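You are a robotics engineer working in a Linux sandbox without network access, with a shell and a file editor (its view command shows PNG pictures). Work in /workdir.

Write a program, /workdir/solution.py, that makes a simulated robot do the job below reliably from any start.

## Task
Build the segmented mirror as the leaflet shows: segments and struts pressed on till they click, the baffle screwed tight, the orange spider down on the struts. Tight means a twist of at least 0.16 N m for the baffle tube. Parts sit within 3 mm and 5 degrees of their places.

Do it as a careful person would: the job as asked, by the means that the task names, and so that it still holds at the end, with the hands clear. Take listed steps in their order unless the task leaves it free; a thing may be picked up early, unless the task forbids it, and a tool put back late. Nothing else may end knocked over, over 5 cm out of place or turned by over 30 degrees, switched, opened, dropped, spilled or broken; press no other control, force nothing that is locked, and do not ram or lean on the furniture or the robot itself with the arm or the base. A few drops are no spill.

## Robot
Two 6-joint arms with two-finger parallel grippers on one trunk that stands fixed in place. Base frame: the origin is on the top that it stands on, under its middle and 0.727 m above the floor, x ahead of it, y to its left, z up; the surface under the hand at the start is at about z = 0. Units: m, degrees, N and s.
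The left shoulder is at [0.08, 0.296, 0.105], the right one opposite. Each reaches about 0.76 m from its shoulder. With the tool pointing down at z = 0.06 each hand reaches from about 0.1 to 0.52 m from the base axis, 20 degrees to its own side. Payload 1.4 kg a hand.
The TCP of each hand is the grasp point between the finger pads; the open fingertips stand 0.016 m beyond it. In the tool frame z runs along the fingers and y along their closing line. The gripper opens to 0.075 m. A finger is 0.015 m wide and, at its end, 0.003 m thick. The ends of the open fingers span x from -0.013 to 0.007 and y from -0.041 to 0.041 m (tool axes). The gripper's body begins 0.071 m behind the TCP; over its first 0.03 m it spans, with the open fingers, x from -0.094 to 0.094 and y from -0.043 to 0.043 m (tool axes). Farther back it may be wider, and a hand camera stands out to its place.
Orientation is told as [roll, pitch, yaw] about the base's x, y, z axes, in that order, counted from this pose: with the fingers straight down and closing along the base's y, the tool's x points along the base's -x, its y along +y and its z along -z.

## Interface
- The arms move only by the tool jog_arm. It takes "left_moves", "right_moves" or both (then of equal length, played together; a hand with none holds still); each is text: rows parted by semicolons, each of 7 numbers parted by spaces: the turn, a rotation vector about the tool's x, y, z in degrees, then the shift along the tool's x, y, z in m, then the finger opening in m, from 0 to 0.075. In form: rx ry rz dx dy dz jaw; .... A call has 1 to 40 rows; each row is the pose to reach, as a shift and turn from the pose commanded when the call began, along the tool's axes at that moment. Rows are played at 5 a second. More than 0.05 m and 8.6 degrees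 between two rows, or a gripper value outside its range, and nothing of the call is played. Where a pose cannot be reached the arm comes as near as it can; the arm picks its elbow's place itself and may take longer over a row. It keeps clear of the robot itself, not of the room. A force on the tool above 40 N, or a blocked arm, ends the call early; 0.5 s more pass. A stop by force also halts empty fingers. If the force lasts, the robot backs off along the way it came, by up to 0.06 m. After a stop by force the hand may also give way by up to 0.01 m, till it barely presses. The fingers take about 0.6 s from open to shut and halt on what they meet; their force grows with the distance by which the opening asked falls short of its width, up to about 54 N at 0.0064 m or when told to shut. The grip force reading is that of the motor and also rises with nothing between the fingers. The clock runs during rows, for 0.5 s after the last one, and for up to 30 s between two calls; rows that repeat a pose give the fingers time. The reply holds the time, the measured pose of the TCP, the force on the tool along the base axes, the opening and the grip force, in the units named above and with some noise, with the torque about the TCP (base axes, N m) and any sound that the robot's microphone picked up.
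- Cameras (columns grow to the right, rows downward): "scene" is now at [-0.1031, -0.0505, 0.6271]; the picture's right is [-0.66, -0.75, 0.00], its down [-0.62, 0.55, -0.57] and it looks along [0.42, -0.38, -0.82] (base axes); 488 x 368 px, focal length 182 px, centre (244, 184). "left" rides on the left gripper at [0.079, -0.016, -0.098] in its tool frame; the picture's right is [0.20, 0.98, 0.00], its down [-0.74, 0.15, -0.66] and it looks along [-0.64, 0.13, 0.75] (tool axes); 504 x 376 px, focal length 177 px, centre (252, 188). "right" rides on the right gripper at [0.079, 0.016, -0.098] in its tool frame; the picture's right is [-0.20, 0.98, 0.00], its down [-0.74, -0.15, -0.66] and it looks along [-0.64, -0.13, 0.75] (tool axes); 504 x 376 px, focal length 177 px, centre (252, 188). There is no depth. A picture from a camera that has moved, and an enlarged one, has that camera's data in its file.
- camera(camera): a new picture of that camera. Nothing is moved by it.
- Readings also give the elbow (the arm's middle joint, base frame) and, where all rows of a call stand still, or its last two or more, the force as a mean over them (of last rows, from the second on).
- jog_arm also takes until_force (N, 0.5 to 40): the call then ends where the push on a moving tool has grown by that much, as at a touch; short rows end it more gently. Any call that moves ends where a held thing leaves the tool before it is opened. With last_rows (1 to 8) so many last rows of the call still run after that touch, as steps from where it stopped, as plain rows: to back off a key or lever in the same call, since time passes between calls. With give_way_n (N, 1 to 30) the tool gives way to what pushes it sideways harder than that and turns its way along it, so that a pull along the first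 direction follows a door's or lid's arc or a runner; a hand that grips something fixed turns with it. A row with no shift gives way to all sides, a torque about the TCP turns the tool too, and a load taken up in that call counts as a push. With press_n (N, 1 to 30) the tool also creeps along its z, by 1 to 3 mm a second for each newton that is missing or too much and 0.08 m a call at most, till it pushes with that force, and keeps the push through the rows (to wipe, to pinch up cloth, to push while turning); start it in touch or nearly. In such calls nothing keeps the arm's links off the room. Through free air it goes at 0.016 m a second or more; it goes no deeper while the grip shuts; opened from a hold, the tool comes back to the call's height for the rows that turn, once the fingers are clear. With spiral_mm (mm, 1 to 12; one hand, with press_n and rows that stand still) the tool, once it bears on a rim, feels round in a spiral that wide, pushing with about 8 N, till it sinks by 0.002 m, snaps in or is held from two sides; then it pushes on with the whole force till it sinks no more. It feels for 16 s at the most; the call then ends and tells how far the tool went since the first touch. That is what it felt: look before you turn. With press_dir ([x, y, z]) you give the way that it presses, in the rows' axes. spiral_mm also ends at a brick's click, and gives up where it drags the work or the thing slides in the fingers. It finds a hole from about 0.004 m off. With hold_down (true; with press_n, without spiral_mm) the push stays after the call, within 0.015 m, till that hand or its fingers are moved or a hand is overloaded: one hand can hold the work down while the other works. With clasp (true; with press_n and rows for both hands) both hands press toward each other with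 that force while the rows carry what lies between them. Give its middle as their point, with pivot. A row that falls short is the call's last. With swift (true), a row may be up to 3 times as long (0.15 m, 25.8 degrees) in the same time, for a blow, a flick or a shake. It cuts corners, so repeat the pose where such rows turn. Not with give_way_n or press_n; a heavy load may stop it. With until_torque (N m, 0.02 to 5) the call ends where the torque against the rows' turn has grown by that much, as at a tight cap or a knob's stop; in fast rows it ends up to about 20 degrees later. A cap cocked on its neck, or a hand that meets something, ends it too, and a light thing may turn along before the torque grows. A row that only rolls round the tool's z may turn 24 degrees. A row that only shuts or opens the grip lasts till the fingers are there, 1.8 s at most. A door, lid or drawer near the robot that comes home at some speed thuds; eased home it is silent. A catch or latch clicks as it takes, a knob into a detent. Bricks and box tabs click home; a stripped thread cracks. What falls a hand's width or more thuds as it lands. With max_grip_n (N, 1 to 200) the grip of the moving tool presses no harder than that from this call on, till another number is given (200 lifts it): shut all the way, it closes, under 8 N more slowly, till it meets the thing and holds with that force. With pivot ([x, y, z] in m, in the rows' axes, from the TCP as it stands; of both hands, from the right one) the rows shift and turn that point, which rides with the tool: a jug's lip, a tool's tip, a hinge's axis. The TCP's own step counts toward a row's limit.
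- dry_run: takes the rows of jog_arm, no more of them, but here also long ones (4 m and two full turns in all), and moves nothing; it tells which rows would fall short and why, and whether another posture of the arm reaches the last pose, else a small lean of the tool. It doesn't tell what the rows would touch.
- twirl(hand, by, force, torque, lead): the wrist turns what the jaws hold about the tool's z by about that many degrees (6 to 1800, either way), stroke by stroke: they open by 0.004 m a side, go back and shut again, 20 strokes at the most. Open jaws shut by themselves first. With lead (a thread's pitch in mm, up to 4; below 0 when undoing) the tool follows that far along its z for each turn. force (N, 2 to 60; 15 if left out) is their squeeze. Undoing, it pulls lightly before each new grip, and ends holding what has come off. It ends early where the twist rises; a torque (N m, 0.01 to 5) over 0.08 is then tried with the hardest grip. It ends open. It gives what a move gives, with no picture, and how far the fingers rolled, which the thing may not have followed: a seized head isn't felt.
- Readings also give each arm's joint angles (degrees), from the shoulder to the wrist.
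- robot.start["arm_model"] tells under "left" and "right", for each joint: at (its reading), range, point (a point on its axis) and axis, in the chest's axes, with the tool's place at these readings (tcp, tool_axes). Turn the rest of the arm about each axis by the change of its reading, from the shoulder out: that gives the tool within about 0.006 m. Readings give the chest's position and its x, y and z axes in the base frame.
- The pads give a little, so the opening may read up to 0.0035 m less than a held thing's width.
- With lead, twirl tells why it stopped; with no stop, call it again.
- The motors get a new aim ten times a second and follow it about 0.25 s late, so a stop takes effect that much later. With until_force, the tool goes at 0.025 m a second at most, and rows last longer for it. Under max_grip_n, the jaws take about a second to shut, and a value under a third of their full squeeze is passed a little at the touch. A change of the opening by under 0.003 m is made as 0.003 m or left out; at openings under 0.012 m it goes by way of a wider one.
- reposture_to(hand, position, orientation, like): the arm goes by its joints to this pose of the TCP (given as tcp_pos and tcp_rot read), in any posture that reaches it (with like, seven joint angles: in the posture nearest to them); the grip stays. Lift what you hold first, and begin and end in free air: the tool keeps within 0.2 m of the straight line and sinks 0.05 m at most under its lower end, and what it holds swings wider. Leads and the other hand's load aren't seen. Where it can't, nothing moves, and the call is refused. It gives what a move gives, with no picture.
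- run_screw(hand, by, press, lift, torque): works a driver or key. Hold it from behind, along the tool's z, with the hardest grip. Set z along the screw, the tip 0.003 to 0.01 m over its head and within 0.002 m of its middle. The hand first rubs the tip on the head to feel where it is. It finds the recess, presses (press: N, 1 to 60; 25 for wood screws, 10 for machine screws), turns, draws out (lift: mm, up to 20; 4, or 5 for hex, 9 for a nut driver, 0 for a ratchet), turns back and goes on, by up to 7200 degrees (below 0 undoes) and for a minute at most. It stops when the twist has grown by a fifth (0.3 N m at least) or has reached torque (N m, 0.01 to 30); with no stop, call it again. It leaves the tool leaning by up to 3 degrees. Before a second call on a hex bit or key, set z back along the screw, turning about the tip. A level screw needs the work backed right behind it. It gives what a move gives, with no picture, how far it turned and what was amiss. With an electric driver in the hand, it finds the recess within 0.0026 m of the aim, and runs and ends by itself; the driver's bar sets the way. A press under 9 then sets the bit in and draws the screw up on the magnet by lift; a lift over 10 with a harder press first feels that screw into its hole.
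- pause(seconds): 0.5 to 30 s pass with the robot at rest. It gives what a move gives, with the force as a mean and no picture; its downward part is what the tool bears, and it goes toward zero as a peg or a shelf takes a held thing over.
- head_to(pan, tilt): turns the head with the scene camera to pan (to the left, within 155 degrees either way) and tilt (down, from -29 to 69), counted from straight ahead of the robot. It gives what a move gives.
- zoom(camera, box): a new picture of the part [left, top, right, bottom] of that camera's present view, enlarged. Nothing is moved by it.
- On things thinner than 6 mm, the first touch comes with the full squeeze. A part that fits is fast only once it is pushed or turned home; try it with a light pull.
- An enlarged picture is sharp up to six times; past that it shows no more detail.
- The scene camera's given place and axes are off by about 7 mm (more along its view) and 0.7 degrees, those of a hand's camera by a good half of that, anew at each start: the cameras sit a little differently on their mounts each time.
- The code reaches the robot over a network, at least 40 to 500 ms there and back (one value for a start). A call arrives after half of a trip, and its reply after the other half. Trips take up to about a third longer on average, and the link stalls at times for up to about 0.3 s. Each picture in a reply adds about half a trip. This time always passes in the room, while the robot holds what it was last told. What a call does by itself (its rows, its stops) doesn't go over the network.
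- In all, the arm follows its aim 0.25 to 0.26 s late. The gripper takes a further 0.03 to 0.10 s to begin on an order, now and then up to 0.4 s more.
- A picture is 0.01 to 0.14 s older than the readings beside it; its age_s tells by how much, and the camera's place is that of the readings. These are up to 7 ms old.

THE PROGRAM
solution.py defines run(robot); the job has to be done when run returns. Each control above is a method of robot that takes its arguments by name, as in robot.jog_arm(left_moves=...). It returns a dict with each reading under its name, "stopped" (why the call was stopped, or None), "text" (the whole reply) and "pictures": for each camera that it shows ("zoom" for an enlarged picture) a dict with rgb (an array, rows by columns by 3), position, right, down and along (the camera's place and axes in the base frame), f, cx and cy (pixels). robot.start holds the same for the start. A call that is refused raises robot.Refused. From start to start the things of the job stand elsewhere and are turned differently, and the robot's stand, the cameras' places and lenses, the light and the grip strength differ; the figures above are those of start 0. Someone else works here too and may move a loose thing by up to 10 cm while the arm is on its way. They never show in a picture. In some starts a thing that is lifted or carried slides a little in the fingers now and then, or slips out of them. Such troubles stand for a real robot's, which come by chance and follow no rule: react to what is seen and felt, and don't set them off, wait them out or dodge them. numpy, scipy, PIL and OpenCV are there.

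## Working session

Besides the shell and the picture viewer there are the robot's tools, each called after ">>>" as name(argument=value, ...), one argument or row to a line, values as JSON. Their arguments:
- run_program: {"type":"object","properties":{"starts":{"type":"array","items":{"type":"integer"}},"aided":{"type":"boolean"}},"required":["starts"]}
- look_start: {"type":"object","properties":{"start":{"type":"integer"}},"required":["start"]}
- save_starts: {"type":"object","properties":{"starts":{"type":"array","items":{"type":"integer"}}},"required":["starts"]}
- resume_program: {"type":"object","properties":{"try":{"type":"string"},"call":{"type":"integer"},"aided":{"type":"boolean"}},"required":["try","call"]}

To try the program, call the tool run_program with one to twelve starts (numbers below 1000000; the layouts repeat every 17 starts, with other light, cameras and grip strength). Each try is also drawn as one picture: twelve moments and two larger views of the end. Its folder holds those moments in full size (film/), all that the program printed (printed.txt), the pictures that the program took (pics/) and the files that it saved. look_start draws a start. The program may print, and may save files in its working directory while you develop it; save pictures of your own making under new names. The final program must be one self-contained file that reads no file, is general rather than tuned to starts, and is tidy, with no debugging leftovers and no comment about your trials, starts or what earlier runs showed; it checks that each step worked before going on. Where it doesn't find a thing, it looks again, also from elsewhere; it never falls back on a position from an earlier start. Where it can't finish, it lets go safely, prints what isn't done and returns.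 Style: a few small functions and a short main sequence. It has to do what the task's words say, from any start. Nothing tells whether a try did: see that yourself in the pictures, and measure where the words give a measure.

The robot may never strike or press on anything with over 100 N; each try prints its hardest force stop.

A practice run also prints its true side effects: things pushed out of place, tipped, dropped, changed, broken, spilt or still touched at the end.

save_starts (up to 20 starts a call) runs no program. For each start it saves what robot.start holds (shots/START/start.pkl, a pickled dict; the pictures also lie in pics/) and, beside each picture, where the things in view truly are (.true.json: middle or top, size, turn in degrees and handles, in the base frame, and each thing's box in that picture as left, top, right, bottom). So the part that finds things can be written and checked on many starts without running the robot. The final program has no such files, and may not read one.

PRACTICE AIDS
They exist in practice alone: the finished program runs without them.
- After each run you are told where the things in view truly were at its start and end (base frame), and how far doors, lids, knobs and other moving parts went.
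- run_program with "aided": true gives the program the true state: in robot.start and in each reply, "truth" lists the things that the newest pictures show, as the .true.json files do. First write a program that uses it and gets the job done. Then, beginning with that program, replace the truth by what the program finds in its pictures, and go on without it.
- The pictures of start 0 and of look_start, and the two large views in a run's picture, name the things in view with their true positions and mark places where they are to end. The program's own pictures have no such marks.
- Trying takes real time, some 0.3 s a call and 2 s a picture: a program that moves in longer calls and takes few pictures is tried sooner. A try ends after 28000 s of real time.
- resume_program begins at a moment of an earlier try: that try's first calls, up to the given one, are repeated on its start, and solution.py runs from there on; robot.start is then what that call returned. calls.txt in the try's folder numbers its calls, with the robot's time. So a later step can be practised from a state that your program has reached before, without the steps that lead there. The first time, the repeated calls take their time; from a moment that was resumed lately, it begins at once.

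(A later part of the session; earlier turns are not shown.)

```bash
cd /workdir && cat dev/d_arm.py
```

```text
from c_vision import *  #dev
from b_parts import *  #dev


# ---------------------------------------------------------------- the arm

OPEN = 0.075
LINK_RADIUS = 0.045
JOINTS = [0, 1, 3, 4, 5, 6]
POINTING_DOWN = pose(turn=(0, np.pi, 0))


class Trouble(Exception):
    """A step did not work out."""


def finger_level(height, jaw, side):
    """The corners of a finger's cross-section at a height above its tip."""
    thick = np.interp(height, [0, 0.027, 0.076], [0.0029, 0.007, 0.0259])
    return [(x, side * (jaw / 2 + y), 0.014 - height)
            for x in (0.0055 + 0.031 * height, -0.0068 - 0.86 * height)
            for y in (0.043 * height - 0.0002, thick)]


def hand_solids(jaw, colour=None):
    pieces = [(0, 0.027, colour), (0.027, 0.055, colour), (0.055, 0.082, None)]
    fingers = [Solid(finger_level(a, jaw, side) + finger_level(b, jaw, side), c)
               for side in (1, -1) for a, b, c in pieces]
    return fingers + [block((-0.094, 0.012), (-0.055, 0.055), (-0.17, -0.06))]


def hand_balls(jaw, camera):
    """Balls (x, y, z, radius) that fill the hand, in the tool's axes."""
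    balls = row_of_balls((-0.044, 0, -0.11), (-0.044, 0, -0.17), 0.033, 3)
    balls += row_of_balls((-0.02, camera[1], -0.11), camera + (0, 0, -0.008), 0.009, 7)
    balls += [(*(camera + (0.005, 0, -0.006)), 0.019)]
    for y in (-0.036, -0.012, 0.012, 0.036):
        balls += row_of_balls((-0.078, y, -0.082), (-0.004, y, -0.082), 0.018, 5)
    for side, height in itertools.product((1, -1), (0.002, 0.01, 0.019, 0.03, 0.043, 0.057, 0.072)):
        corners = np.array(finger_level(height, jaw, side))
        radius = abs(corners[1, 1] - corners[0, 1]) / 2 + 0.0005
        front, back = corners[:2].mean(0) - (radius / 2, 0, 0), corners[2:].mean(0) + (radius, 0, 0)
        balls += row_of_balls(front, back, radius, 3 + int(height / 0.015))
    return np.array(balls)


class Chain:
    """The kinematics of one arm, for many postures at once."""

    def __init__(self, start, side):
        model, chest = start["arm_model"][side], np.array(start["chest position"])
        self.rest, self.limits = np.radians(model["at"])[JOINTS], np.radians(model["range"])[JOINTS]
        self.points, axes = np.array(model["point"])[JOINTS] + chest, np.array(model["axis"])[JOINTS]
        self.axes = axes / norm(axes, axis=1)[:, None]
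        self.home = pose(model["tcp"] + chest, Rotation.from_matrix(model["tool_axes"]).inv().as_rotvec())
        self.base = self.points[0] * (1, 1, 0)

    def frames(self, q):
        """The tool's poses, and the joints' points and axes."""
        q = np.atleast_2d(q)
        R, shift, points, axes = np.tile(np.eye(3), (len(q), 1, 1)), np.zeros((len(q), 3)), [], []
        for point, axis, angle in zip(self.points, self.axes, (q - self.rest).T[:, :, None, None]):
            points.append(R @ point + shift)
            axes.append(R @ axis)
            K = np.cross(np.eye(3), axis)
            R = R @ (np.eye(3) + np.sin(angle) * K + (1 - np.cos(angle)) * K @ K)
            shift = points[-1] - R @ point
        T = np.tile(np.eye(4), (len(q), 1, 1))
        T[:, :3, :3], T[:, :3, 3] = R, shift
        return T @ self.home, np.stack(points, 1), np.stack(axes, 1)

    def solve(self, goals, seed=None):
        """Postures for the poses, and whether each pose is reached."""
        goals = np.reshape(goals, (-1, 4, 4))
        q = np.tile(np.radians([0, 15, 100, 45, 90, 0]) if seed is None else seed, (len(goals), 1))
        if seed is None:
            wrist = goals[:, :3] @ (-0.044, 0, -0.17, 1) - self.base
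            way = np.arctan2(wrist[:, 1], wrist[:, 0]) - bearing(self.points[3] - self.base)
            q[:, 0] = self.rest[0] + way * self.axes[0, 2]
        for _ in range(30):
            T, points, axes = self.frames(q)
            miss = np.c_[goals[:, :3, 3] - T[:, :3, 3], 0.1 * turn_of(goals @ inv(T))]
            if abs(miss).max() < 1e-6:
                break
            slope = np.concatenate([np.cross(axes, T[:, None, :3, 3] - points), 0.1 * axes], 2)
            step = np.linalg.solve(slope @ slope.swapaxes(1, 2) + 1e-5 * np.eye(6), slope @ miss[..., None])
            q = q + step[..., 0] / np.maximum(1, abs(step).max(1) / 0.5)
        return q, norm(miss, axis=1) < 2e-4

    def burden(self, q):
        """The torque of the arm's own weight on each joint."""
        _, points, axes = self.frames(q)
        load = np.zeros(points.shape[:2])
        for joint, mass, centre in ((1, 1.4, points[:, 1:3].mean(1)), (2, 1.0, points[:, 2:4].mean(1)),
                                    (3, 0.5, points[:, 4]), (5, 0.9, points[:, 5] - 0.03 * axes[:, 5] * self.axes[5, 2])):
            moment = np.cross(centre[:, None] - points[:, :joint + 1], -9.8 * mass * UP)
            load[:, :joint + 1] += (moment * axes[:, :joint + 1]).sum(2)
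        return load


class Arm:
    """One arm, moved by where its tool truly is: its readings are put right by what it has seen."""

    def __init__(self, robot, side):
        self.robot, self.side, self.chain = robot, side, Chain(robot.start, side)
        self.error, self.sightings, self.heard = np.zeros(18), [], []
        self.q, self.jaw = self.chain.rest, OPEN
        self.note(robot.start)
        self.aim = self.read
        self.lens = robot.start["pictures"][side]
        self.told_mount = self.mount = inv(self.read) @ told_camera(self.lens)

    def note(self, reply):
        self.reply = reply
        turn = Rotation.from_euler("xyz", reply[self.side + "_tcp_rot"], degrees=True).as_rotvec()
        self.read = pose(reply[self.side + "_tcp_pos"], turn) @ POINTING_DOWN
        self.width = reply[self.side + "_gripper_width"]
        self.force, self.twist = np.array(reply[self.side + "_contact_force"]), reply[self.side + "_ft_torque"][2]
        self.take_posture(self.read, np.radians(reply[self.side + "_joint angles"])[JOINTS])
        self.heard += re.findall(r"heard: (.*)", reply["text"])
        return reply

    def take_posture(self, read, seed):
        self.read_q = self.chain.solve(read, seed)[0][0]
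        self.q = self.read_q + self.offsets(self.read_q)[0]
        self.tool = self.chain.frames(self.q)[0][0]

    def offsets(self, q, error=None):
        """How far the joints truly stand from their readings."""
        error = self.error if error is None else error
        return error[:6] + error[6:12] * self.chain.burden(q)

    def motor_angles(self, q):
        return q - self.offsets(q - self.offsets(q))

    def reaches(self, goals, seed=None):
        """Postures for the poses, and whether each lies well within the joints' ranges."""
        q, ok = self.chain.solve(goals, seed)
        room = abs(self.motor_angles(q) - self.chain.limits.mean(1)) - np.ptp(self.chain.limits, axis=1) / 2
        return q, ok & (room.max(1) < -2 * DEG) & (q[:, 2] > 22 * DEG) & (q[:, 2] < 157 * DEG)

    def calibrate(self, plate):
        """Fit the joints' errors and the backplate's pose to all sightings of the backplate."""
        q, seen = (np.array(column) for column in zip(*self.sightings))
        doubt = np.r_[np.array([0.7, 1.5, 1.5, 3, 3, 3, 0.1, 0.15, 0.2, 0.5, 0.5, 0.1]) * DEG,
                      [0.001] * 3, [0.4 * DEG] * 3]

        def misfit(x):
            error = x[:18] * doubt
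            cameras = self.chain.frames(q + self.offsets(q, error))[0] @ pose(error[12:15], error[15:]) @ self.mount
            miss = inv(moved(x)) @ cameras @ seen
            return np.r_[miss[:, :3, 3].ravel() / 0.0007, turn_of(miss).ravel() / (0.25 * DEG), x[:18]]

        moved = lambda x: upright(np.r_[plate[:2, 3] + 0.01 * x[18:20], PLATE_TOP], yaw_of(plate) + 0.01 * x[20])
        x = least_squares(misfit, np.r_[self.error / doubt, 0, 0, 0], loss="soft_l1", f_scale=3, max_nfev=12).x
        self.error = x[:18] * doubt
        self.take_posture(self.read, self.read_q)
        return moved(x)

    def tool_at(self, read_q):
        return self.chain.frames(read_q + self.offsets(read_q))[0][0]

    def camera(self, read_q=None):
        tool = self.tool if read_q is None else self.tool_at(read_q)
        return tool @ pose(self.error[12:15], self.error[15:]) @ self.mount

    def find_fingers(self):
        """Learn where the hand camera truly sits from the outline of the open fingers."""
        fingers = hand_solids(self.width, "dark")
        view = self.look(apply(self.tool, [(x, y, 0) for x in (-0.025, 0.025) for y in (-0.06, 0.06)]))
        view.camera, view.bodies = self.mount, []
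        rough = max((slide([view], [pose(UP * z)], fingers, grid(0.012, 0.0015), 0.001)
                     for z in np.arange(-0.012, 0.013, 0.003)), key=lambda match: match.share)
        seen = fit([view], rough.pose, fingers, [0.004] * 3 + [1e-5] * 3, 0.002)
        print("    fingers", fmt(seen.pose), rough.share, seen.share)  #dbg
        if seen.share > 0.4:
            self.mount = inv(seen.pose) @ self.mount

    def send(self, aims, **options):
        """Play commanded poses as rows; tell whether they were played to the end."""
        for first in range(0, len(aims), 40):
            part = aims[first:first + 40]
            rows = [np.r_[turn_of(T) / DEG, T[:3, 3], self.jaw] for T in inv(self.aim) @ part]
            text = ";".join(" ".join(f"{value:.5f}" for value in row) for row in rows)
            reply = self.note(self.robot.jog_arm(**{self.side + "_moves": text}, **options))
            short = bool(reply["stopped"]) or "out of reach" in reply["text"]
            self.aim = self.read if short or "press_n" in options else part[-1]
            if short:
                return False
        return True

    def follow(self, postures, pace=1.0, **options):
        """Go through the postures, starting and stopping gently."""
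        line = np.vstack([np.linspace(a, b, 25) for a, b in zip([self.q, *postures], postures)])
        T = self.chain.frames(line)[0]
        hops = inv(T[:-1]) @ T[1:]
        effort = np.maximum(norm(hops[:, :3, 3], axis=1) / 0.03, norm(turn_of(hops), axis=1) / (6 * DEG))
        run = np.r_[0, np.cumsum(effort / pace + 1e-9)]
        count = int(run[-1]) + 3
        speeds = np.minimum(np.minimum(np.arange(count) + 1, np.arange(count, 0, -1)), 3)
        marks = np.cumsum(np.r_[speeds, 0]) / speeds.sum() * run[-1]
        q = np.array([np.interp(marks, run, joint) for joint in line.T]).T
        arrived = self.send(self.chain.frames(self.motor_angles(q))[0], **options)
        lag = inv(self.aim) @ self.read
        if norm(lag[:3, 3]) > 0.006 or norm(turn_of(lag)) > 2 * DEG:
            self.aim = self.read
        return arrived

    def line(self, goal, count=6):
        """Postures along the straight way to a pose."""
        hop = inv(self.tool) @ goal
        shares = np.arange(1, count + 1) / count
        return self.chain.solve([self.tool @ pose(s * hop[:3, 3], s * turn_of(hop)) for s in shares], self.q)[0]

    def shift(self, goal, pace=0.5, **options):
        return self.follow(self.line(goal), pace, **options)

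    def settle(self, goal, point=(0, 0, 0), within=0.0005):
        """Work off the joints' friction until a point that rides with the tool is where it should be."""
        for _ in range(8):
            miss = inv(self.tool) @ goal
            shift, turn = apply(miss, point) - point, turn_of(miss)
            if norm(shift) < within and norm(turn) < 0.5 * DEG:
                break
            turn = turn * (norm(turn) > 0.35 * DEG)
            step = pose(point + shift, turn) @ pose(np.negative(point))
            self.send([self.aim @ step] * 2)

    def grip(self, jaw, force=200):
        self.jaw = jaw
        return self.send([self.aim] * 3, max_grip_n=force)

    def solids(self):
        """The whole arm, roughly, in the base's axes."""
        joints = self.chain.frames(self.q)[1][0, 1:]
        cube = 0.04 * np.array(list(itertools.product((-1, 1), repeat=3)))
        links = [Solid(np.vstack([a + cube, b + cube])) for a, b in zip(joints, joints[1:])]
        return links + placed(self.tool, hand_solids(self.jaw) + [block((0, 0.1), (-0.035, 0.035), (-0.125, -0.085))])

    def look(self, points=None, bodies=()):
        """A picture from the hand camera, enlarged round these points if any are given."""
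        picture = photograph(self.robot, self.side, View(self.lens, self.camera()), points)
        self.take_posture(told_camera(picture) @ inv(self.told_mount), self.read_q)
        return View(picture, self.camera(), [(self.tool, hand_solids(self.width)), *bodies])


def grasp_pose(tip, heading, tilt=0.0):
    """The tool's pose with the middle of its fingertips at a point, leaning out along a heading."""
    return upright(tip, heading) @ pose(turn=(0, -tilt, 0)) @ POINTING_DOWN @ pose((0.0006, 0, -0.014))
```

```bash
cd /workdir && cat dev/e_plan.py dev/f_find.py
```

```text
from d_arm import *  #dev


# ---------------------------------------------------------------- keeping clear

def room_round(poses, balls, bodies, links=None):
    """For each pose, the least room between the bodies and balls (x, y, z, radius) that ride with it."""
    centres, radii = balls[:, :3] @ poses[:, :3, :3].swapaxes(1, 2) + poses[:, None, :3, 3], balls[:, 3]
    if links is not None:
        centres, radii = np.concatenate([centres, links], 1), np.r_[radii, [LINK_RADIUS] * links.shape[1]]
    radii = np.broadcast_to(radii, centres.shape[:2])
    room = np.full(radii.shape, 0.05)
    for place, solids in bodies:
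        local = apply(inv(place), centres)
        for solid in solids:
            near = ((local - solid.middle) ** 2).sum(2) < (solid.radius + radii + 0.05) ** 2
            room[near] = np.minimum(room[near], solid.gap(local[near]) - radii[near])
    return room.min(1)


def clearance(arm, postures, balls, bodies):
    """For each posture, the least room between the bodies and the arm with these balls at its tool."""
    tools, joints, _ = arm.chain.frames(postures)
    links = [np.linspace(joints[:, k], joints[:, k + 1], count, axis=1) for k, count in ((1, 6), (2, 6), (3, 2))]
    return room_round(tools, balls, bodies, np.concatenate(links, 1)[:, 3:])


def ways(arm, goal):
    """Ways to a posture, the shortest first: straight, or with the arm drawn in or up as it swings."""
    drawn = [grasp_pose(arm.chain.base + polar(r, 0, z), 0, tilt * DEG)
             for r in (0.11, 0.16, 0.22, 0.28, 0.35, 0.42, 0.5) for z in (0.06, 0.09, 0.12, 0.15, 0.19, 0.24, 0.3)
             for tilt in (0, 20, 40, 60)]
    folds, ok = arm.reaches(drawn)
    options = [[goal]]
    for fold in folds[ok]:
        first, last = (np.r_[q[0], fold[1:5], q[5]] for q in (arm.q, goal))
        options += [[(first + last) / 2, goal], [first, goal], [last, goal], [first, last, goal]]
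    length = lambda way: norm(np.diff([arm.q, *way], axis=0) * (1, 1, 1, 0.6, 0.6, 0.3), axis=1).sum()
    return sorted(options, key=length)


def route(arm, goal, balls, bodies, margin=0.025):
    """A way to a posture that keeps a margin from the bodies, or as much of it as its ends do."""
    ends = clearance(arm, [arm.q, goal], balls, bodies) - 0.002
    options = ways(arm, goal)
    for wanted in (margin, margin / 3):
        for way in options:
            for hop in (12 * DEG, 2 * DEG):
                line = np.vstack([np.linspace(a, b, 2 + int(abs(b - a).max() / hop))
                                  for a, b in zip([arm.q, *way], way)])
                gone = np.array([abs(line - end).max(1) for end in (arm.q, goal)])
                needed = np.minimum((ends[:, None] + 0.02 * gone).min(0), wanted)
                if (clearance(arm, line, balls, bodies) < needed).any():
                    break
            else:
                return way
    raise Trouble("no clear way for the arm")


def draw_in(arm):
    """Lift the hand and draw it straight back toward its shoulder."""
    radius = norm(arm.tool[:2, 3] - arm.chain.base[:2])
    folds = arm.reaches([grasp_pose(arm.chain.base + (r, 0, 0.165), 0, 15 * DEG) for r in (radius - 0.015, 0.17)])[0]
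    arm.follow([np.r_[arm.q[0], fold[1:5], arm.q[5] * share] for fold, share in zip(folds, (1, 0))])
from e_plan import *  #dev


# ---------------------------------------------------------------- finding things

def pinpoint(view, guess, kind, depth, solids=None):
    """Fit a thing that stands upright, starting from a rough guess whose height is good to a depth."""
    solids, twist = solids or kind.solids, 8 * (kind.turns != ROUND)
    T = slide([view], turned(guess, *range(-twist, twist + 1, 2)), solids, grid(0.02, 0.0025)).pose
    T = fit([view], T, solids, (0.01, 0.01, depth, 0.005, 0.005, 0.1), 0.005).pose
    return fit([view], T, solids, (0.003, 0.003, depth / 2, 0.005, 0.005, 0.05), 0.002)


def likeness(view, T, solids):
    """How well a thing's colours match at a pose; little, if most of it cannot be seen there."""
    shown = len(outline(view, T, solids)[0])
    whole = len(outline(view.unhidden(), T, solids)[0])
    return slide([view], [T], solids, grid(0, 1), 0.002).share * min(1, shown / max(0.6 * whole, 12))


def search(look, kind, centre, radius, wanted=1, allowed=lambda T: True):
    """Up to so many things of a kind round a centre: spotted in a whole picture, proved in a close one."""
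    whole, found = look(), []
    places = spots(whole, kind.colour, kind.height, kind.size, centre, radius)
    guesses = [upright(place + UP * PLATE_TOP * (kind is BACKPLATE)) for place in places]
    yaws = np.arange(0, 360 / kind.turns, kind.yaw_step)
    rough = [slide([whole], turned(T, *yaws), kind.solids, grid(0.8 * kind.size, 0.004), 0.004)
             for T in list(filter(allowed, guesses))[:wanted + 11]]
    for match in sorted(rough, key=lambda m: -m.share)[:wanted + 2]:
        T = match.pose
        if match.share > 0.2 and len(found) < wanted and allowed(T) and all(apart(T, F) > 0.04 for F in found):
            view = look(box_round(T, kind.solids, 0.03))
            refine = lambda guess: pinpoint(view, guess, kind, 0.008 if kind is BACKPLATE else 0.0003)
            best = refine(T)
            best = max([best] + [refine(best.pose @ rival) for rival in kind.rivals], key=strength)
            print("   ", kind.name, round(match.share, 2), fmt(best.pose), round(best.share, 2), best.count, round(likeness(view, best.pose, kind.solids), 2))  #dbg
            if best.share + likeness(view, best.pose, kind.solids) > 1.1:
                found.append(best.pose)
    return found


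def resting(attitude, part):
    """A part's pose as it rests in this attitude with its middle over the origin."""
    T = attitude @ pose(-UP * part.length / 2)
    return raised(T, -min(apply(T, solid.corners)[:, 2].min() for solid in part.solids))


def fallen_poses(part, lean):
    """The ways that a part may lie on the origin, leaning by so many degrees."""
    spins = np.arange(0, 360 / part.turns, max(part.yaw_step, 8)) if lean < 60 else [0]
    headings = range(0, 360, 10 if len(spins) == 1 else 40) if lean else [0]
    return np.array([resting(spun, part) for heading in headings
                     for spun in turned(upright((0, 0, 0), heading * DEG) @ pose(turn=(0, lean * DEG, 0)), *spins)])


def squared(T):
    """The pose made quite upright, if it stands nearly so on the bench."""
    return upright(T[:3, 3], yaw_of(T)) if tilt_of(T) < 7 * DEG and T[2, 3] < 0.009 else T


def wrong_way_round(view, T, part):
    """Whether the fine detail that marks one end of a part shows at its other end."""
    fine = ndimage.gaussian_gradient_magnitude(np.log(view.rgb.sum(2) + 30), 1.0)

    def detail(place, points):
        points = apply(place, points)
        pixels = view.pixels(points)
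        sunk = (points - view.camera[:3, 3]) @ view.camera[:3, 2] - view.first_hit(pixels, [(place, part.solids), *view.bodies])[1]
        shown = view.inside(pixels, 3) & (sunk < 0.003)
        return np.median(sample(fine, pixels[shown])) + 1e-4 if shown.sum() > 5 else np.nan

    if not part.mark:
        return False
    marked, plain, least = part.mark
    right, wrong = (detail(place, marked) / detail(place, plain) for place in (T, T @ end_for_end(part.length)))
    print("    ends", right, wrong)  #dbg
    return wrong > least or right < least / 2.3


def fit_fallen(views, guess, part, doubt=1.0):
    """Fit a part that may lie anyhow."""
    middle = pose(UP * part.length / 2)
    spread = doubt * np.array([0.005] * 3 + [0.15, 0.15, 1e-4 if part.turns == ROUND else 0.15])
    found = fit(views, guess @ middle, placed(inv(middle), part.solids), spread, 0.006 * doubt)
    return Fit(found.pose @ inv(middle), found.share, found.count)


def find_leaflet(views, plate):
    """The backplate's pose with its x axis toward the leaflet, and the leaflet's pose."""
    options = []
    for frame, across, view in itertools.product(turned(plate, 0, 120, 240), np.arange(-0.16, 0.17, 0.08), views):
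        guesses = turned(frame @ pose((0.225, across, -PLATE_TOP)), *range(-102, -77, 4))
        options.append((slide([view], guesses, PAGE, grid(0.048, 0.008), 0.008), frame))
    match, frame = max(options, key=lambda option: strength(option[0]))
    print("    leaflet", fmt(inv(frame) @ match.pose), match.share, match.count, sorted(round(strength(o[0])) for o in options)[-6:])  #dbg
    if match.share < 0.25:
        raise Trouble("the leaflet was not found")
    return frame, fit(views, match.pose, PAGE, (0.01, 0.01, 0.001, 0.002, 0.002, 0.05), 0.008).pose


@dataclass(eq=False)
class Thing:
    kind: Kind
    pose: np.ndarray
    views: tuple = ()   # that show how it lies, if it has fallen


class Bench:
    """What stands where, as the working arm has it, and the looking that keeps this up to date."""

    def __init__(self, robot):
        self.robot, self.arms = robot, [Arm(robot, side) for side in ("left", "right")]
        self.scene, self.skew = robot.start["pictures"]["scene"], np.eye(4)
        self.fixed = [(np.eye(4), MAST)] + [(pose(arm.chain.base), ARM_FOOT) for arm in self.arms]
        self.arm = self.plate = self.rack = self.held = self.grip = None
        self.built, self.loose, self.stands, self.tried = list(PLATE), [], [], []

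    def bodies(self, without=()):
        """All that may hide something or be run into, but for the working arm."""
        bodies = self.fixed + [(np.eye(4), arm.solids()) for arm in self.arms if arm is not self.arm]
        bodies += [(T, solids) for T, solids in ((self.plate, self.built), (self.rack, RACK)) if T is not None]
        return [body for body in bodies + [(thing.pose, thing.kind.solids) for thing in self.loose]
                if not any(body[0] is T for T in without)]

    def obstacles(self, without=(), level=0.0):
        """The same with the bench's top, which counts as high as a strut until the rack is found."""
        top = block((-1, 1), (-1, 1), (-0.1, 0.135 if self.rack is None else level))
        return self.bodies(without) + [(np.eye(4), [top]), (self.plate, WALL), (pose(self.arm.chain.base), SHOULDER)]

    def from_above(self, points=None):
        picture = photograph(self.robot, "scene", View(self.scene, self.skew @ told_camera(self.scene)), points)
        if points is None:
            self.scene = picture
        own = [(np.eye(4), self.arm.solids())] if self.arm else []
        return View(picture, self.skew @ told_camera(picture), self.bodies() + own)

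    def from_hand(self, points=None, without=()):
        return self.arm.look(points, self.bodies(without))

    def go(self, goal, load=(), room=-0.002):
        """Bring the tool to a pose by a clear way."""
        posture, ok = self.arm.reaches(goal)
        balls = np.vstack([hand_balls(self.arm.jaw, self.arm.mount[:3, 3]), *load])
        if not ok[0] or clearance(self.arm, posture, balls, self.obstacles())[0] < room:
            raise Trouble("a pose is out of reach")
        if not self.arm.follow(route(self.arm, posture[0], balls, self.obstacles())):
            raise Trouble("the arm was stopped on its way")

    def find_backplate(self):
        """Draw both arms in, find the backplate and choose the arm that stands nearest to it."""
        for arm in self.arms:
            draw_in(arm)
        pan, tilt = self.robot.start["head pan, tilt"]
        for turn in (0, 45, -45, 90, -90):
            if turn:
                self.robot.head_to(pan=float(np.clip(pan + turn, -150, 150)), tilt=55)
            for self.plate in search(self.from_above, BACKPLATE, (0.25, 0), 0.6):
                self.skew = pose(UP * (PLATE_TOP - self.plate[2, 3]))
                self.plate = upright(apply(self.skew, self.plate[:3, 3]), yaw_of(self.plate))
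                self.arm = min(self.arms, key=lambda arm: apart(pose(arm.chain.base), self.plate))
                return
        raise Trouble("the backplate was not found")

    def calibrate(self):
        """Learn the arm's errors from views of the backplate, and find the leaflet in the same views."""
        arm, first, views = self.arm, self.plate, []
        heading = bearing(self.plate[:3, 3] - arm.chain.base)
        for back, height, yaw, tilt in ((0.01, 0.16, 0, 15), (0.01, 0.085, 0, 0), (0, 0.08, 75, 0),
                                        (0, 0.08, -75, 0), (0, 0.1, 0, 28), (0.01, 0.165, 0, 15)):
            tip = self.plate[:3, 3] * (1, 1, 0) - polar(back, heading, -height)
            arm.follow(arm.reaches(grasp_pose(tip, heading + yaw * DEG, tilt * DEG))[0])
            if len(views) == 1:
                arm.find_fingers()
            views.append((arm.look(), arm.read_q))
            if len(views) > 1:
                self.sight_backplate(views[-1][0], first=not arm.sightings)
        for view, read_q in views:
            view.camera = arm.camera(read_q)
            view.bodies = [(arm.tool_at(read_q), hand_solids(OPEN)), (self.plate, PLATE)]
        self.skew = self.plate @ inv(first @ upright((0, 0, 0), 60 * DEG * round((yaw_of(self.plate) - yaw_of(first)) / (60 * DEG)))) @ self.skew
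        self.plate, leaflet = find_leaflet([view for view, _ in views[1:]], self.plate)
        self.fixed.append((leaflet, TENT))

    def sight_backplate(self, view, first):
        """Fit the backplate in a view of the hand camera and put the arm's errors right by it."""
        starts = itertools.product((0, 60), (-0.012, 0, 0.012)) if first else [(0, 0)]
        guesses = [raised(T, rise) for turn, rise in starts for T in turned(self.plate, *range(turn - 6, turn + 7, 3))]
        rough, spread = slide([view], guesses, PLATE, grid(0.036 if first else 0.021, 0.003)), [0.01] * 3 + [0.05] * 3
        seen = max((fit([view], fit([view], T, PLATE, spread, 0.006).pose, PLATE, spread, 0.002)
                    for T in turned(rough.pose, 0, 60)[:1 + first]), key=strength)
        print("    plate", fmt(seen.pose), round(rough.share, 2), round(seen.share, 2), seen.count)  #dbg
        if seen.share > 0.7:
            self.arm.sightings.append((self.arm.read_q, inv(view.camera) @ seen.pose))
            self.plate = self.arm.calibrate(seen.pose)

    def holds(self, T, room):
        """Whether a known body comes as near as this to a point."""
        return any(solid.gap(apply(inv(place), T[:3, 3])) < room for place, solids in self.bodies() for solid in solids)

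    def free_for(self, T, room=0.012):
        """Whether a thing that is not yet known could stand here."""
        local = apply(inv(self.plate), T[:3, 3])
        return -0.32 < local[0] < 0.36 and norm(local[:2]) > 0.098 + room and not self.holds(raised(T, 0.01), room)

    def look_for(self, kind, wanted, look):
        """Search one view for more things of a kind, and note them."""
        for T in search(look, kind, self.plate[:2, 3], 0.58, wanted, self.free_for) if wanted > 0 else []:
            self.stands.append(T[:3, 3].copy())
            if kind is FULL_RACK:
                self.rack = T
                self.loose += [Thing(STRUT, T @ cup) for cup in CUPS]
            else:
                self.loose.append(Thing(kind, T))

    def missing(self, kind, count):
        return int(self.rack is None) if kind is FULL_RACK else count - sum(t.kind is kind for t in self.loose)

    def views_of(self, point):
        """Pictures of a point's surroundings from the hand camera, from three sides."""
        heading, views = bearing(point - self.arm.chain.base), []
        for turn in (60, 0, -60):
            for tilt, distance in itertools.product((10, 30, -15, 45), (0.14, 0.1, 0.19)):
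                try:
                    self.go(backed(grasp_pose(point, heading + turn * DEG, tilt * DEG), distance), room=0.015)
                except Trouble:
                    continue
                views.append(self.from_hand())
                break
        return views

    def suspects(self, views, part, centre, radius):
        """Patches of a part's colour that no known thing accounts for."""
        places = []
        for view in views:
            found = spots(view, part.colour, 0.012, part.size, centre, radius)
            hits = view.first_hit(view.pixels(found + 0.012 * UP), view.bodies)[0]
            for place in [p for p, hit in zip(found, hits) if not hit or hit.colour not in (part.colour, None)][:4]:
                if all(norm(place - other) > max(0.02, part.length / 3) for other in places):
                    places.append(place)
        return places

    def find_fallen(self, part, views, places):
        """The best fit of a part that lies anyhow near one of these places, on the bench or on the backplate."""
        rough, top = [], 0.16 if part is SPIDER else 0.052
        for place, lean in itertools.product(places, part.leans):
            heights = np.arange(0, top if apart(pose(place), self.plate) < 0.16 else 0.01, 0.008)
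            shifts = (grid(max(0.024, 0.4 * part.length), 0.004) + UP * heights[:, None, None]).reshape(-1, 3)
            rough.append(slide(views, pose(place) @ fallen_poses(part, lean), part.solids, shifts, 0.004))
        fits = [fit_fallen(views, fit_fallen(views, match.pose @ rival, part).pose, part, 0.4)
                for match in sorted(rough, key=strength)[-6:] for rival in [np.eye(4), *part.rivals]]
        for f in sorted(fits, key=strength): print("    fallen", fmt(f.pose @ pose(UP * part.length / 2)), round(f.share, 2), f.count, self.holds(f.pose @ pose(UP * part.length / 2), -0.001))  #dbg
        fits = [found for found in fits if not self.holds(found.pose @ pose(UP * part.length / 2), -0.001)]
        return max(fits, key=strength, default=Fit(None, 0, 0))

    def seek(self, part, last_seen):
        """Find a part that has been dropped or moved: close by at first, then wherever the scene camera hints."""
        for point in itertools.chain([apply(last_seen, UP * part.length / 2) * (1, 1, 0)], self.hints(part)):
            views = self.views_of(point + 0.015 * UP)
            SEEKS.append((part.name, point, [v.index for v in views], truth(self.robot, ""), [t.pose for t in self.loose]))  #dbg
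            checkpoint(self, f"seek{len(SEEKS)}", views)  #dbg
            found = views and self.find_fallen(part, views, [point] + self.suspects(views, part, point, 0.16))
            if found and found.share > 0.55:
                self.loose.append(Thing(part, squared(found.pose), tuple(views)))
                return

    def hints(self, part):
        """Places where the scene camera sees something like a stray part, the likeliest first."""
        view = self.from_above()
        places = [p for p in self.suspects([view], part, self.plate[:2, 3], 0.55) if self.free_for(pose(p), 0)]
        guesses = [T for lean in part.leans for T in fallen_poses(part, lean)]
        shifts = grid(max(0.024, 0.4 * part.length), 0.004)
        matches = [slide([view], pose(place) @ guesses, part.solids, shifts, 0.004) for place in places]
        for match in sorted(matches, key=strength, reverse=True)[:3]:
            yield apply(match.pose, UP * part.length / 2) * (1, 1, 0)

    def survey(self, needs):
        """Look round with both cameras, from one place after another, until these things are known."""
        heading = bearing(self.plate[:3, 3] - self.arm.chain.base)
        for swing in (None, 45, -45, 90, -90, 0):
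            if swing is not None:
                way = heading + swing * DEG
                try:
                    self.go(grasp_pose(self.arm.chain.base + polar(0.18, way, 0.175), way, 20 * DEG), room=0.02)
                except Trouble:
                    continue
            for look in (self.from_above, self.from_hand):
                whole = look()
                for kind, count in needs.items():
                    whole.bodies = self.bodies() + whole.bodies
                    self.look_for(kind, self.missing(kind, count), lambda p=None: whole if p is None else look(p))
                if all(self.missing(*need) <= 0 for need in needs.items()):
                    return
```

```bash
cd /workdir && cat dev/g_job.py
```

```text
from f_find import *  #dev


# ---------------------------------------------------------------- choosing a grip

def holds(part, grip, tilt):
    """The tool's poses in a part's axes: a row of headings for each turn of the part that looks alike."""
    tip = grip.tip + UP * np.copysign(0.006 * np.sin(tilt * DEG), np.cos(tilt * DEG))
    row = [backed(grasp_pose(tip, heading * DEG, tilt * DEG), -grip.depth) for heading in grip.headings]
    return alike(np.eye(4), part)[:, None] @ row


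def alike(T, part):
    return np.array(turned(T, *np.arange(0, 360, 360 / part.turns)))


def merit(bench, part, grip, tools, without=()):
    """How well each tool pose suits for taking or leaving a part; minus infinity where it does not."""
    arm, shape, tools = bench.arm, tools.shape[:-2], tools.reshape(-1, 4, 4)
    stages = [backed(tools, share * part.standoff) for share in (0, 0.2, 0.5, 1)] + [raised(tools, part.lead + 0.025)]
    q, ok = arm.reaches(stages)
    q, ok = q.reshape(len(stages), -1, 6), ok.reshape(len(stages), -1).all(0)
    ok &= np.ptp(q, axis=0).max(1) < 60 * DEG
    room = np.full(len(tools), -np.inf)
    if ok.any():
        balls = np.vstack([hand_balls(grip.width + spare, arm.mount[:3, 3]) for spare in (-0.002, 0.014)])
        rooms = clearance(arm, q[:, ok].reshape(-1, 6), balls, bench.obstacles(without, -0.006))
        room[ok] = rooms.reshape(len(stages), -1).min(0)
    score = 100 * np.minimum(room, 0.008) - 0.2 * q[0, :, 5] ** 2 - 2 * np.maximum(q[0, :, 2] - 142 * DEG, 0)
    for tool in bench.tried:
        miss = inv(tool) @ tools
        score -= 2 * (norm(miss[:, :3, 3], axis=1) < 0.02) * (norm(turn_of(miss), axis=1) < 18 * DEG)
    return np.where(room > (-0.002 if without else 0.001), score, -np.inf).reshape(shape)


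def choose(bench, part, place):
    """The loose part and the grip that suit best for a place, or else for bringing a part to a better spot."""
    options, things = [], [thing for thing in bench.loose if thing.kind is part]
    things = [thing for thing in things if apart(thing.pose, bench.plate) < 0.1] or things
    for rank, (grip, tilt) in enumerate((grip, tilt) for grip in part.grips for tilt in grip.tilts):
        tools, there = holds(part, grip, tilt), -2.5 if abs(tilt) < STEEPEST else -6
        if grip is part.grips[0]:
            there = np.maximum(merit(bench, part, grip, place @ tools).max(0), there)
        for thing in things:
            scores = merit(bench, part, grip, thing.pose @ tools, [thing.pose]) + there
            options.append((scores.max() - 0.15 * rank, thing, grip, tools.reshape(-1, 4, 4)[scores.argmax()]))
        score, *choice = max(options, key=lambda option: option[0])
        if rank >= 2 and score > 0.5:
            break
    if score == -np.inf:
        raise Trouble(f"no {part.name} can be gripped")
    print("  choose", part.name, fmt(choice[0].pose), "tilt", round(hold_tilt(inv(choice[2]))), "score", round(score, 2))  #dbg
    return choice


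def hold_tilt(in_hand):
    """By how many degrees the hand leans on a part that sits thus in it."""
    return np.arctan2(-in_hand[0, 2], -in_hand[2, 2]) / DEG


def good_places(bench, places):
    """Those places that suit the part as it sits in the fingers, the best first and each in its best turn."""
    part = bench.held.kind
    options = np.array([alike(place, part) for place in places]).reshape(-1, part.turns, 4, 4)
    scores = merit(bench, part, bench.grip, options @ inv(bench.held.pose)) if len(options) else []
    ranking = sorted(zip(scores, options), key=lambda pair: -pair[0].max())
    return [turns[score.argmax()] for score, turns in ranking if score.max() > -3.1]


def easy_to_take(bench, part, place):
    """Whether a part that rests here can be gripped so that it can then be set upright."""
    grips = part.grips[:1] if tilt_of(place) < DEG else part.grips
    return any(merit(bench, part, grip, place @ holds(part, grip, tilt)).max() > -1
               for grip in grips for tilt in grip.tilts if abs(tilt) < STEEPEST)


# ---------------------------------------------------------------- taking a part

def locate(bench, thing):
    """Put a loose thing's pose right from a close look; look round for it if it is gone."""
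    part, known = thing.kind, thing.pose.copy()
    racked = [other for other in bench.loose if other.kind is STRUT and not other.views
              and any(apart(other.pose, bench.rack @ cup) < 0.005 for cup in CUPS)]
    group = [(thing.pose, part.solids)]
    if thing in racked:
        group = [(other.pose, STICK) for other in racked] + [(bench.rack, RACK)]
    solids = [solid for T, pieces in group for solid in placed(inv(known) @ T, pieces)]
    view = bench.from_hand(box_round(known, part.solids, 0.03), [T for T, _ in group])
    if tilt_of(known) > 5 * DEG:
        seen = fit_fallen([view], fit_fallen([view, *thing.views], known, part).pose, part, 0.2)
    else:
        seen = pinpoint(view, known, part, 0.004, solids)
        seen.pose = upright(seen.pose[:3, 3], yaw_of(seen.pose))
    print("    locate", fmt(inv(known) @ seen.pose), round(seen.share, 2), seen.count, round(likeness(view, seen.pose, solids), 2))  #dbg
    if seen.share + likeness(view, seen.pose, solids) < (0.8 if thing.views else 1.1):
        bench.loose.remove(thing)
        bench.seek(part, known)
        raise Trouble(f"the {part.name} was not where it had been")
    for T, _ in group:
        T[:] = seen.pose @ inv(known) @ T
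    if thing.views and wrong_way_round(view, thing.pose, part):
        thing.pose = squared(thing.pose @ end_for_end(part.length))
        raise Trouble(f"the {part.name} lies the other way round")


def gripping(bench):
    return abs(bench.arm.width + 0.001 - bench.grip.width) < 0.004


def check_grip(bench):
    if not gripping(bench):
        raise Trouble(f"the {bench.held.kind.name} is not in the fingers")


PADS = pose((0, 0, 0.008))


def fit_held(view, tool, held):
    """Put right how a part sits in the fingers: much as before, or slid and turned between the pads."""
    pads, solids = tool @ PADS, placed(inv(PADS) @ held.pose, held.kind.solids)
    pitched = [pads @ pose(turn=(0, pitch * DEG, 0)) for pitch in range(-30, 31, 5)]
    rough = slide([view], pitched, solids, grid(0.024, 0.002, pads[:3, [0, 2]].T), 0.0015)
    still = fit([view], pads, solids, (0.002, 0.001, 0.002, 0.02, 0.002, 0.02))
    slid = fit([view], rough.pose, solids, (0.003, 0.001, 0.003, 0.02, 0.1, 0.02))
    print("    held", *(f"{fmt(inv(pads) @ f.pose)} {f.share:.2f} {f.count} |" for f in (still, slid)), "SLID" * (strength(slid) > 1.5 * strength(still)))  #dbg
    best = slid if strength(slid) > 1.2 * strength(still) else still
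    held.pose = inv(tool) @ best.pose @ inv(PADS) @ held.pose


def pick(bench, part, place):
    """Take a part of this kind and lift it."""
    arm = bench.arm
    thing, bench.grip, hold = choose(bench, part, place)
    bench.tried.append(thing.pose @ hold)
    arm.jaw = bench.grip.width + 0.014
    bench.go(backed(thing.pose @ hold, part.standoff))
    for distance in (part.standoff / 2, 0):
        locate(bench, thing)
        if not arm.shift(backed(thing.pose @ hold, distance)):
            raise Trouble(f"the hand was stopped on its way to the {part.name}")
        arm.settle(backed(thing.pose @ hold, distance), within=0.001)
    arm.grip(0)
    bench.loose.remove(thing)
    bench.held = Thing(part, inv(arm.tool) @ thing.pose)
    check_grip(bench)
    bench.tried.pop()
    arm.shift(raised(arm.tool, part.lead + 0.025))
    check_grip(bench)
    fit_held(bench.from_hand(box_round(arm.tool @ bench.held.pose, part.solids, 0.015)), arm.tool, bench.held)


# ---------------------------------------------------------------- setting a part down

def carry(bench, goal):
    """Bring the held part to a pose by a clear way."""
    balls = np.array(bench.held.kind.balls)
    balls[:, :3] = apply(bench.held.pose, balls[:, :3])
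    bench.go(goal @ inv(bench.held.pose), [balls])


def lower(bench, place, depth=0.004, give=0.005):
    """Take the held part straight down to a depth below its place, or till it is held up; tell its height."""
    arm = bench.arm
    offset = lambda: (arm.tool @ bench.held.pose)[:3, 3] - place[:3, 3]
    slack = arm.read[2, 3] - arm.aim[2, 3]
    for _ in range(25):
        borne = arm.read[2, 3] - arm.aim[2, 3] - slack > give or norm(arm.force) > 25
        if borne or offset()[2] < -depth or not arm.send([pose(np.r_[-0.6 * offset()[:2], -0.002]) @ arm.aim]):
            break
        print("      lower", np.round(offset() * 1e3, 1), "lag", round((arm.read[2, 3] - arm.aim[2, 3] - slack) * 1e3, 1), arm.force)  #dbg
    check_grip(bench)
    return offset()[2]


def let_go(bench):
    """Ease the push, open the fingers and draw the hand back."""
    arm, part = bench.arm, bench.held.kind
    arm.send([arm.read] * 2)
    arm.grip(bench.grip.width + 0.01)
    bench.held = None
    arm.shift(backed(arm.tool, part.standoff))


def free_spot(bench):
    """A pose on the bench for the held part from which it is easy to grip: upright, or else on its side."""
    arm, part = bench.arm, bench.held.kind
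    ground = Solid([point * (1, 1, 0) + UP * z for point in (*bench.stands, arm.chain.base) for z in (-1, 1)])
    spots = [upright(arm.chain.base + polar(radius, angle), angle)
             for radius in np.arange(0.22, 0.43, 0.04) for angle in np.radians(range(-140, 141, 8))]
    spots = sorted((T for T in spots if ground.gap(T[:3, 3]) < 0 and bench.free_for(T, 0.05)),
                   key=lambda T: apart(T, arm.tool))
    for lean, spins in ((0, range(0, 360 // part.turns, 20)), (90, range(0, 360, 15))):
        attitudes = [resting(upright((0, 0, 0), spin * DEG) @ pose(turn=(0, lean * DEG, 0)), part) for spin in spins]
        for first in range(0, len(spots), 4):
            places = np.array([T @ attitude for T in spots[first:first + 4] for attitude in attitudes])
            places = places[room_round(places, np.array(part.balls), bench.bodies()) > 0.03]
            for place in good_places(bench, places):
                if easy_to_take(bench, part, place):
                    return place
    raise Trouble(f"there is no spot to put the {part.name} down")


def put_down(bench):
    """Set the held part on a free spot of the bench, to take it anew."""
    arm, held = bench.arm, bench.held
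    place = free_spot(bench)
    print("  put_down", fmt(place))  #dbg
    carry(bench, raised(place, held.kind.lead + 0.025))
    check_grip(bench)
    view = bench.from_hand(box_round(arm.tool @ held.pose, held.kind.solids, 0.015))
    fit_held(view, arm.tool, held)
    goal = raised(place, 0.01) @ inv(held.pose)
    arm.shift(goal)
    arm.settle(goal, held.pose[:3, 3], 0.001)
    lower(bench, place, 0.012, 0.004)
    T = arm.tool @ held.pose
    let_go(bench)
    if tilt_of(place) < DEG:
        bench.loose.append(Thing(held.kind, upright(T[:3, 3], yaw_of(T))))
    else:
        bench.seek(held.kind, T)


# ---------------------------------------------------------------- putting a part on

def sight_backplate(bench, view, part_pose, part):
    """The backplate's pose in a view that also shows a part."""
    view = copy.copy(view)
    view.bodies = [body for body in view.bodies if body[0] is not bench.plate] + [(part_pose, part.solids)]
    found = fit([view], bench.plate, bench.built, (0.003, 0.003, 0.001, 0.005, 0.005, 0.01), 0.004)
    print("      plate", fmt(inv(bench.plate) @ found.pose), round(found.share, 2), found.count)  #dbg
    return found.pose


def sight_place(bench, seat):
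    """A seat's pose, from the same picture as the held part's."""
    arm, held = bench.arm, bench.held
    check_grip(bench)
    boxes = [box_round(T, held.kind.solids, 0.025) for T in (bench.plate @ seat, arm.tool @ held.pose)]
    view = bench.from_hand(np.vstack(boxes))
    fit_held(view, arm.tool, held)
    return sight_backplate(bench, view, arm.tool @ held.pose, held.kind) @ seat


def feel_for_seat(bench, place):
    """Feel round with a part that bears on the rim of its seat; tell where that leaves the seat."""
    arm = bench.arm
    arm.send([arm.read])
    arm.send([arm.aim] * 3, press_n=8, spiral_mm=4, press_dir=[float(c) for c in -arm.aim[2, :3]])
    print("      spiral", fmt(inv(place) @ arm.tool @ bench.held.pose), arm.reply["text"].split("\n")[-3:])  #dbg
    return pose(((arm.tool @ bench.held.pose)[:3, 3] - place[:3, 3]) * (1, 1, 0)) @ place


def press(bench):
    """Push the held part down till it clicks."""
    arm = bench.arm
    for _ in range(14):
        if any("snap" in sound or "click" in sound for sound in arm.heard):
            return
        if norm(arm.force) > 33 or not arm.send([raised(arm.aim, -0.0015)]):
            break
        print("      press", arm.force, arm.heard)  #dbg
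    if not any("snap" in sound or "click" in sound for sound in arm.heard):
        raise Trouble(f"the {bench.held.kind.name} did not click")


def sweep(bench, place):
    """The postures that turn the baffle clockwise as far as the arm can, from about where the hand is."""
    arm, tip = bench.arm, apply(place, BAFFLE.grips[0].tip)
    headings = bearing(tip - arm.chain.base) + np.radians(np.arange(110, -111, -10))
    tools = np.array([grasp_pose(tip, heading) for heading in headings])
    postures, ok = arm.reaches(tools)
    ok &= clearance(arm, postures, hand_balls(0.05, arm.mount[:3, 3]), bench.obstacles()) > 0.005
    if not ok.any():
        raise Trouble("the hand has no room to turn the baffle")
    stretches = ndimage.label(ok)[0]
    nearest = (norm(turn_of(inv(arm.tool) @ tools), axis=1) + 10 * ~ok).argmin()
    return postures[stretches == stretches[nearest]]


def stroke(bench, postures, **options):
    """Grip the baffle anew at the first posture and turn it through them; tell how far it went."""
    arm = bench.arm
    arm.send([arm.read])
    arm.grip(bench.grip.width + 0.013)
    arm.follow(postures[abs(postures - arm.q).max(1).argmin()::-1])
    arm.grip(0, force=30)
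    check_grip(bench)
    arm.follow(postures, **options)
    return abs(arm.q - postures[0])[5]


def resists(arm):
    """Whether what the fingers hold stands a firm twist."""
    arm.send([arm.aim @ pose(turn=(0, 0, 3 * DEG))] * 3)
    print("      proof", arm.reply[arm.side + "_ft_torque"])  #dbg
    return arm.twist > 0.33


def screw(bench, place):
    """Turn the baffle down its thread until it is tight; undo it if it jams at the start."""
    arm, postures, turns = bench.arm, sweep(bench, place), 0
    for _ in range(40):
        turns += stroke(bench, postures, until_torque=0.4) / (2 * np.pi)
        print("      stroke", round(turns * 360), arm.reply["stopped"], arm.reply[arm.side + "_ft_torque"], arm.force, fmt(inv(place) @ arm.tool))  #dbg
        if (arm.reply["stopped"] or arm.twist > 0.25) and resists(arm) or turns > 5:
            break
    if turns < 1.5:
        for _ in range(2 + int(2 * np.pi * turns / max(np.ptp(postures[:, 5]), 0.5))):
            stroke(bench, postures[::-1])
        raise Trouble("the baffle jammed on its thread")
    if arm.twist < 0.33:
        raise Trouble("the baffle does not get tight")


def check_seated(bench, part, seat):
    """See from a picture that a part sits on its seat; if not, it counts as loose again."""
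    place = bench.plate @ seat
    view = bench.from_hand(box_round(place, part.solids, 0.04))
    seen = max((fit_fallen([view], raised(place, rise), part, 0.5) for rise in (0, 0.006, 0.012)), key=strength)
    miss = inv(sight_backplate(bench, view, seen.pose, part) @ seat) @ seen.pose
    print("    seated", part.name, fmt(miss), round(seen.share, 2), seen.count)  #dbg
    if seen.share < 0.4:
        bench.seek(part, place)
    elif norm(miss[:3, 3]) > 0.004 or tilt_of(miss) > 2.5 * DEG:
        bench.loose.append(Thing(part, seen.pose, (view,)))
    else:
        return
    raise Trouble(f"the {part.name} is not down on its seat")


def put_on(bench, seat):
    """Set the held part on its seat, given in the backplate's axes, and make it fast."""
    arm, held, part = bench.arm, bench.held, bench.held.kind
    carry(bench, raised(bench.plate @ seat, part.lead + 0.025))
    bench.tried.append(bench.plate @ seat @ inv(held.pose))
    for height in (part.lead + 0.012, part.lead + 0.004):
        goal = raised(sight_place(bench, seat), height) @ inv(held.pose)
        if not arm.shift(goal):
            raise Trouble(f"the {part.name} was stopped on its way")
        arm.settle(goal, held.pose[:3, 3], 0.0007)
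    place = sight_place(bench, seat)
    place = pose(OFFSET) @ place  #dbg
    arm.heard.clear()
    if lower(bench, place) > part.lead / 2:
        place = feel_for_seat(bench, place)
        if lower(bench, place) > part.lead / 2:
            raise Trouble(f"the {part.name} does not find its seat")
    if part is BAFFLE:
        screw(bench, place)
    elif part is not SPIDER:
        press(bench)
    let_go(bench)
    if part is SPIDER:
        check_seated(bench, part, seat)


def recover(bench):
    """After a mishap, come clear, and look for a part that has left the fingers."""
    arm, held = bench.arm, bench.held
    arm.send([arm.read])
    if held and gripping(bench):
        arm.shift(raised(arm.tool, held.kind.lead + 0.015))
    elif held:
        lost, bench.held = arm.tool @ held.pose, None
        print("      LOST at", fmt(lost), arm.width)  #dbg
        arm.grip(bench.grip.width + 0.014)
        arm.shift(backed(arm.tool, 0.04))
        bench.seek(held.kind, lost)
    elif arm.tool[2, 3] < 0.12:
        arm.shift(backed(arm.tool, 0.03))


def mount(bench, part, seat):
    """Fetch a part and put it on, trying again after each mishap."""
    bench.tried.clear()
    tilts = part.grips[0].tilts
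    for _ in range(12):
        if not bench.held and bench.missing(part, 1) > 0:
            bench.survey({part: 1})
        if not bench.held and bench.missing(part, 1) > 0:
            raise Trouble(f"no {part.name} is to be found")
        try:
            if not bench.held:
                pick(bench, part, bench.plate @ seat)
            fit_to_go = bench.grip is part.grips[0] and min(tilts) - 10 < hold_tilt(bench.held.pose) < max(tilts) + 6
            for place in good_places(bench, [bench.plate @ seat]) if fit_to_go else []:
                put_on(bench, inv(bench.plate) @ place)
                bench.built += placed(inv(bench.plate) @ place, part.solids)
                return
            put_down(bench)
        except Trouble as trouble:
            print(f"{trouble}; trying again")
            recover(bench)
    raise Trouble(f"the {part.name} could not be put on")


STEPS = ([(SEGMENT, peg) for peg in PEGS] + [(BAFFLE, pose(UP * 0.002))] + [(STRUT, socket) for socket in SOCKETS]
         + [(SPIDER, pose(UP * 0.1165))])
OFFSET = (0, 0, 0)  #dbg
```

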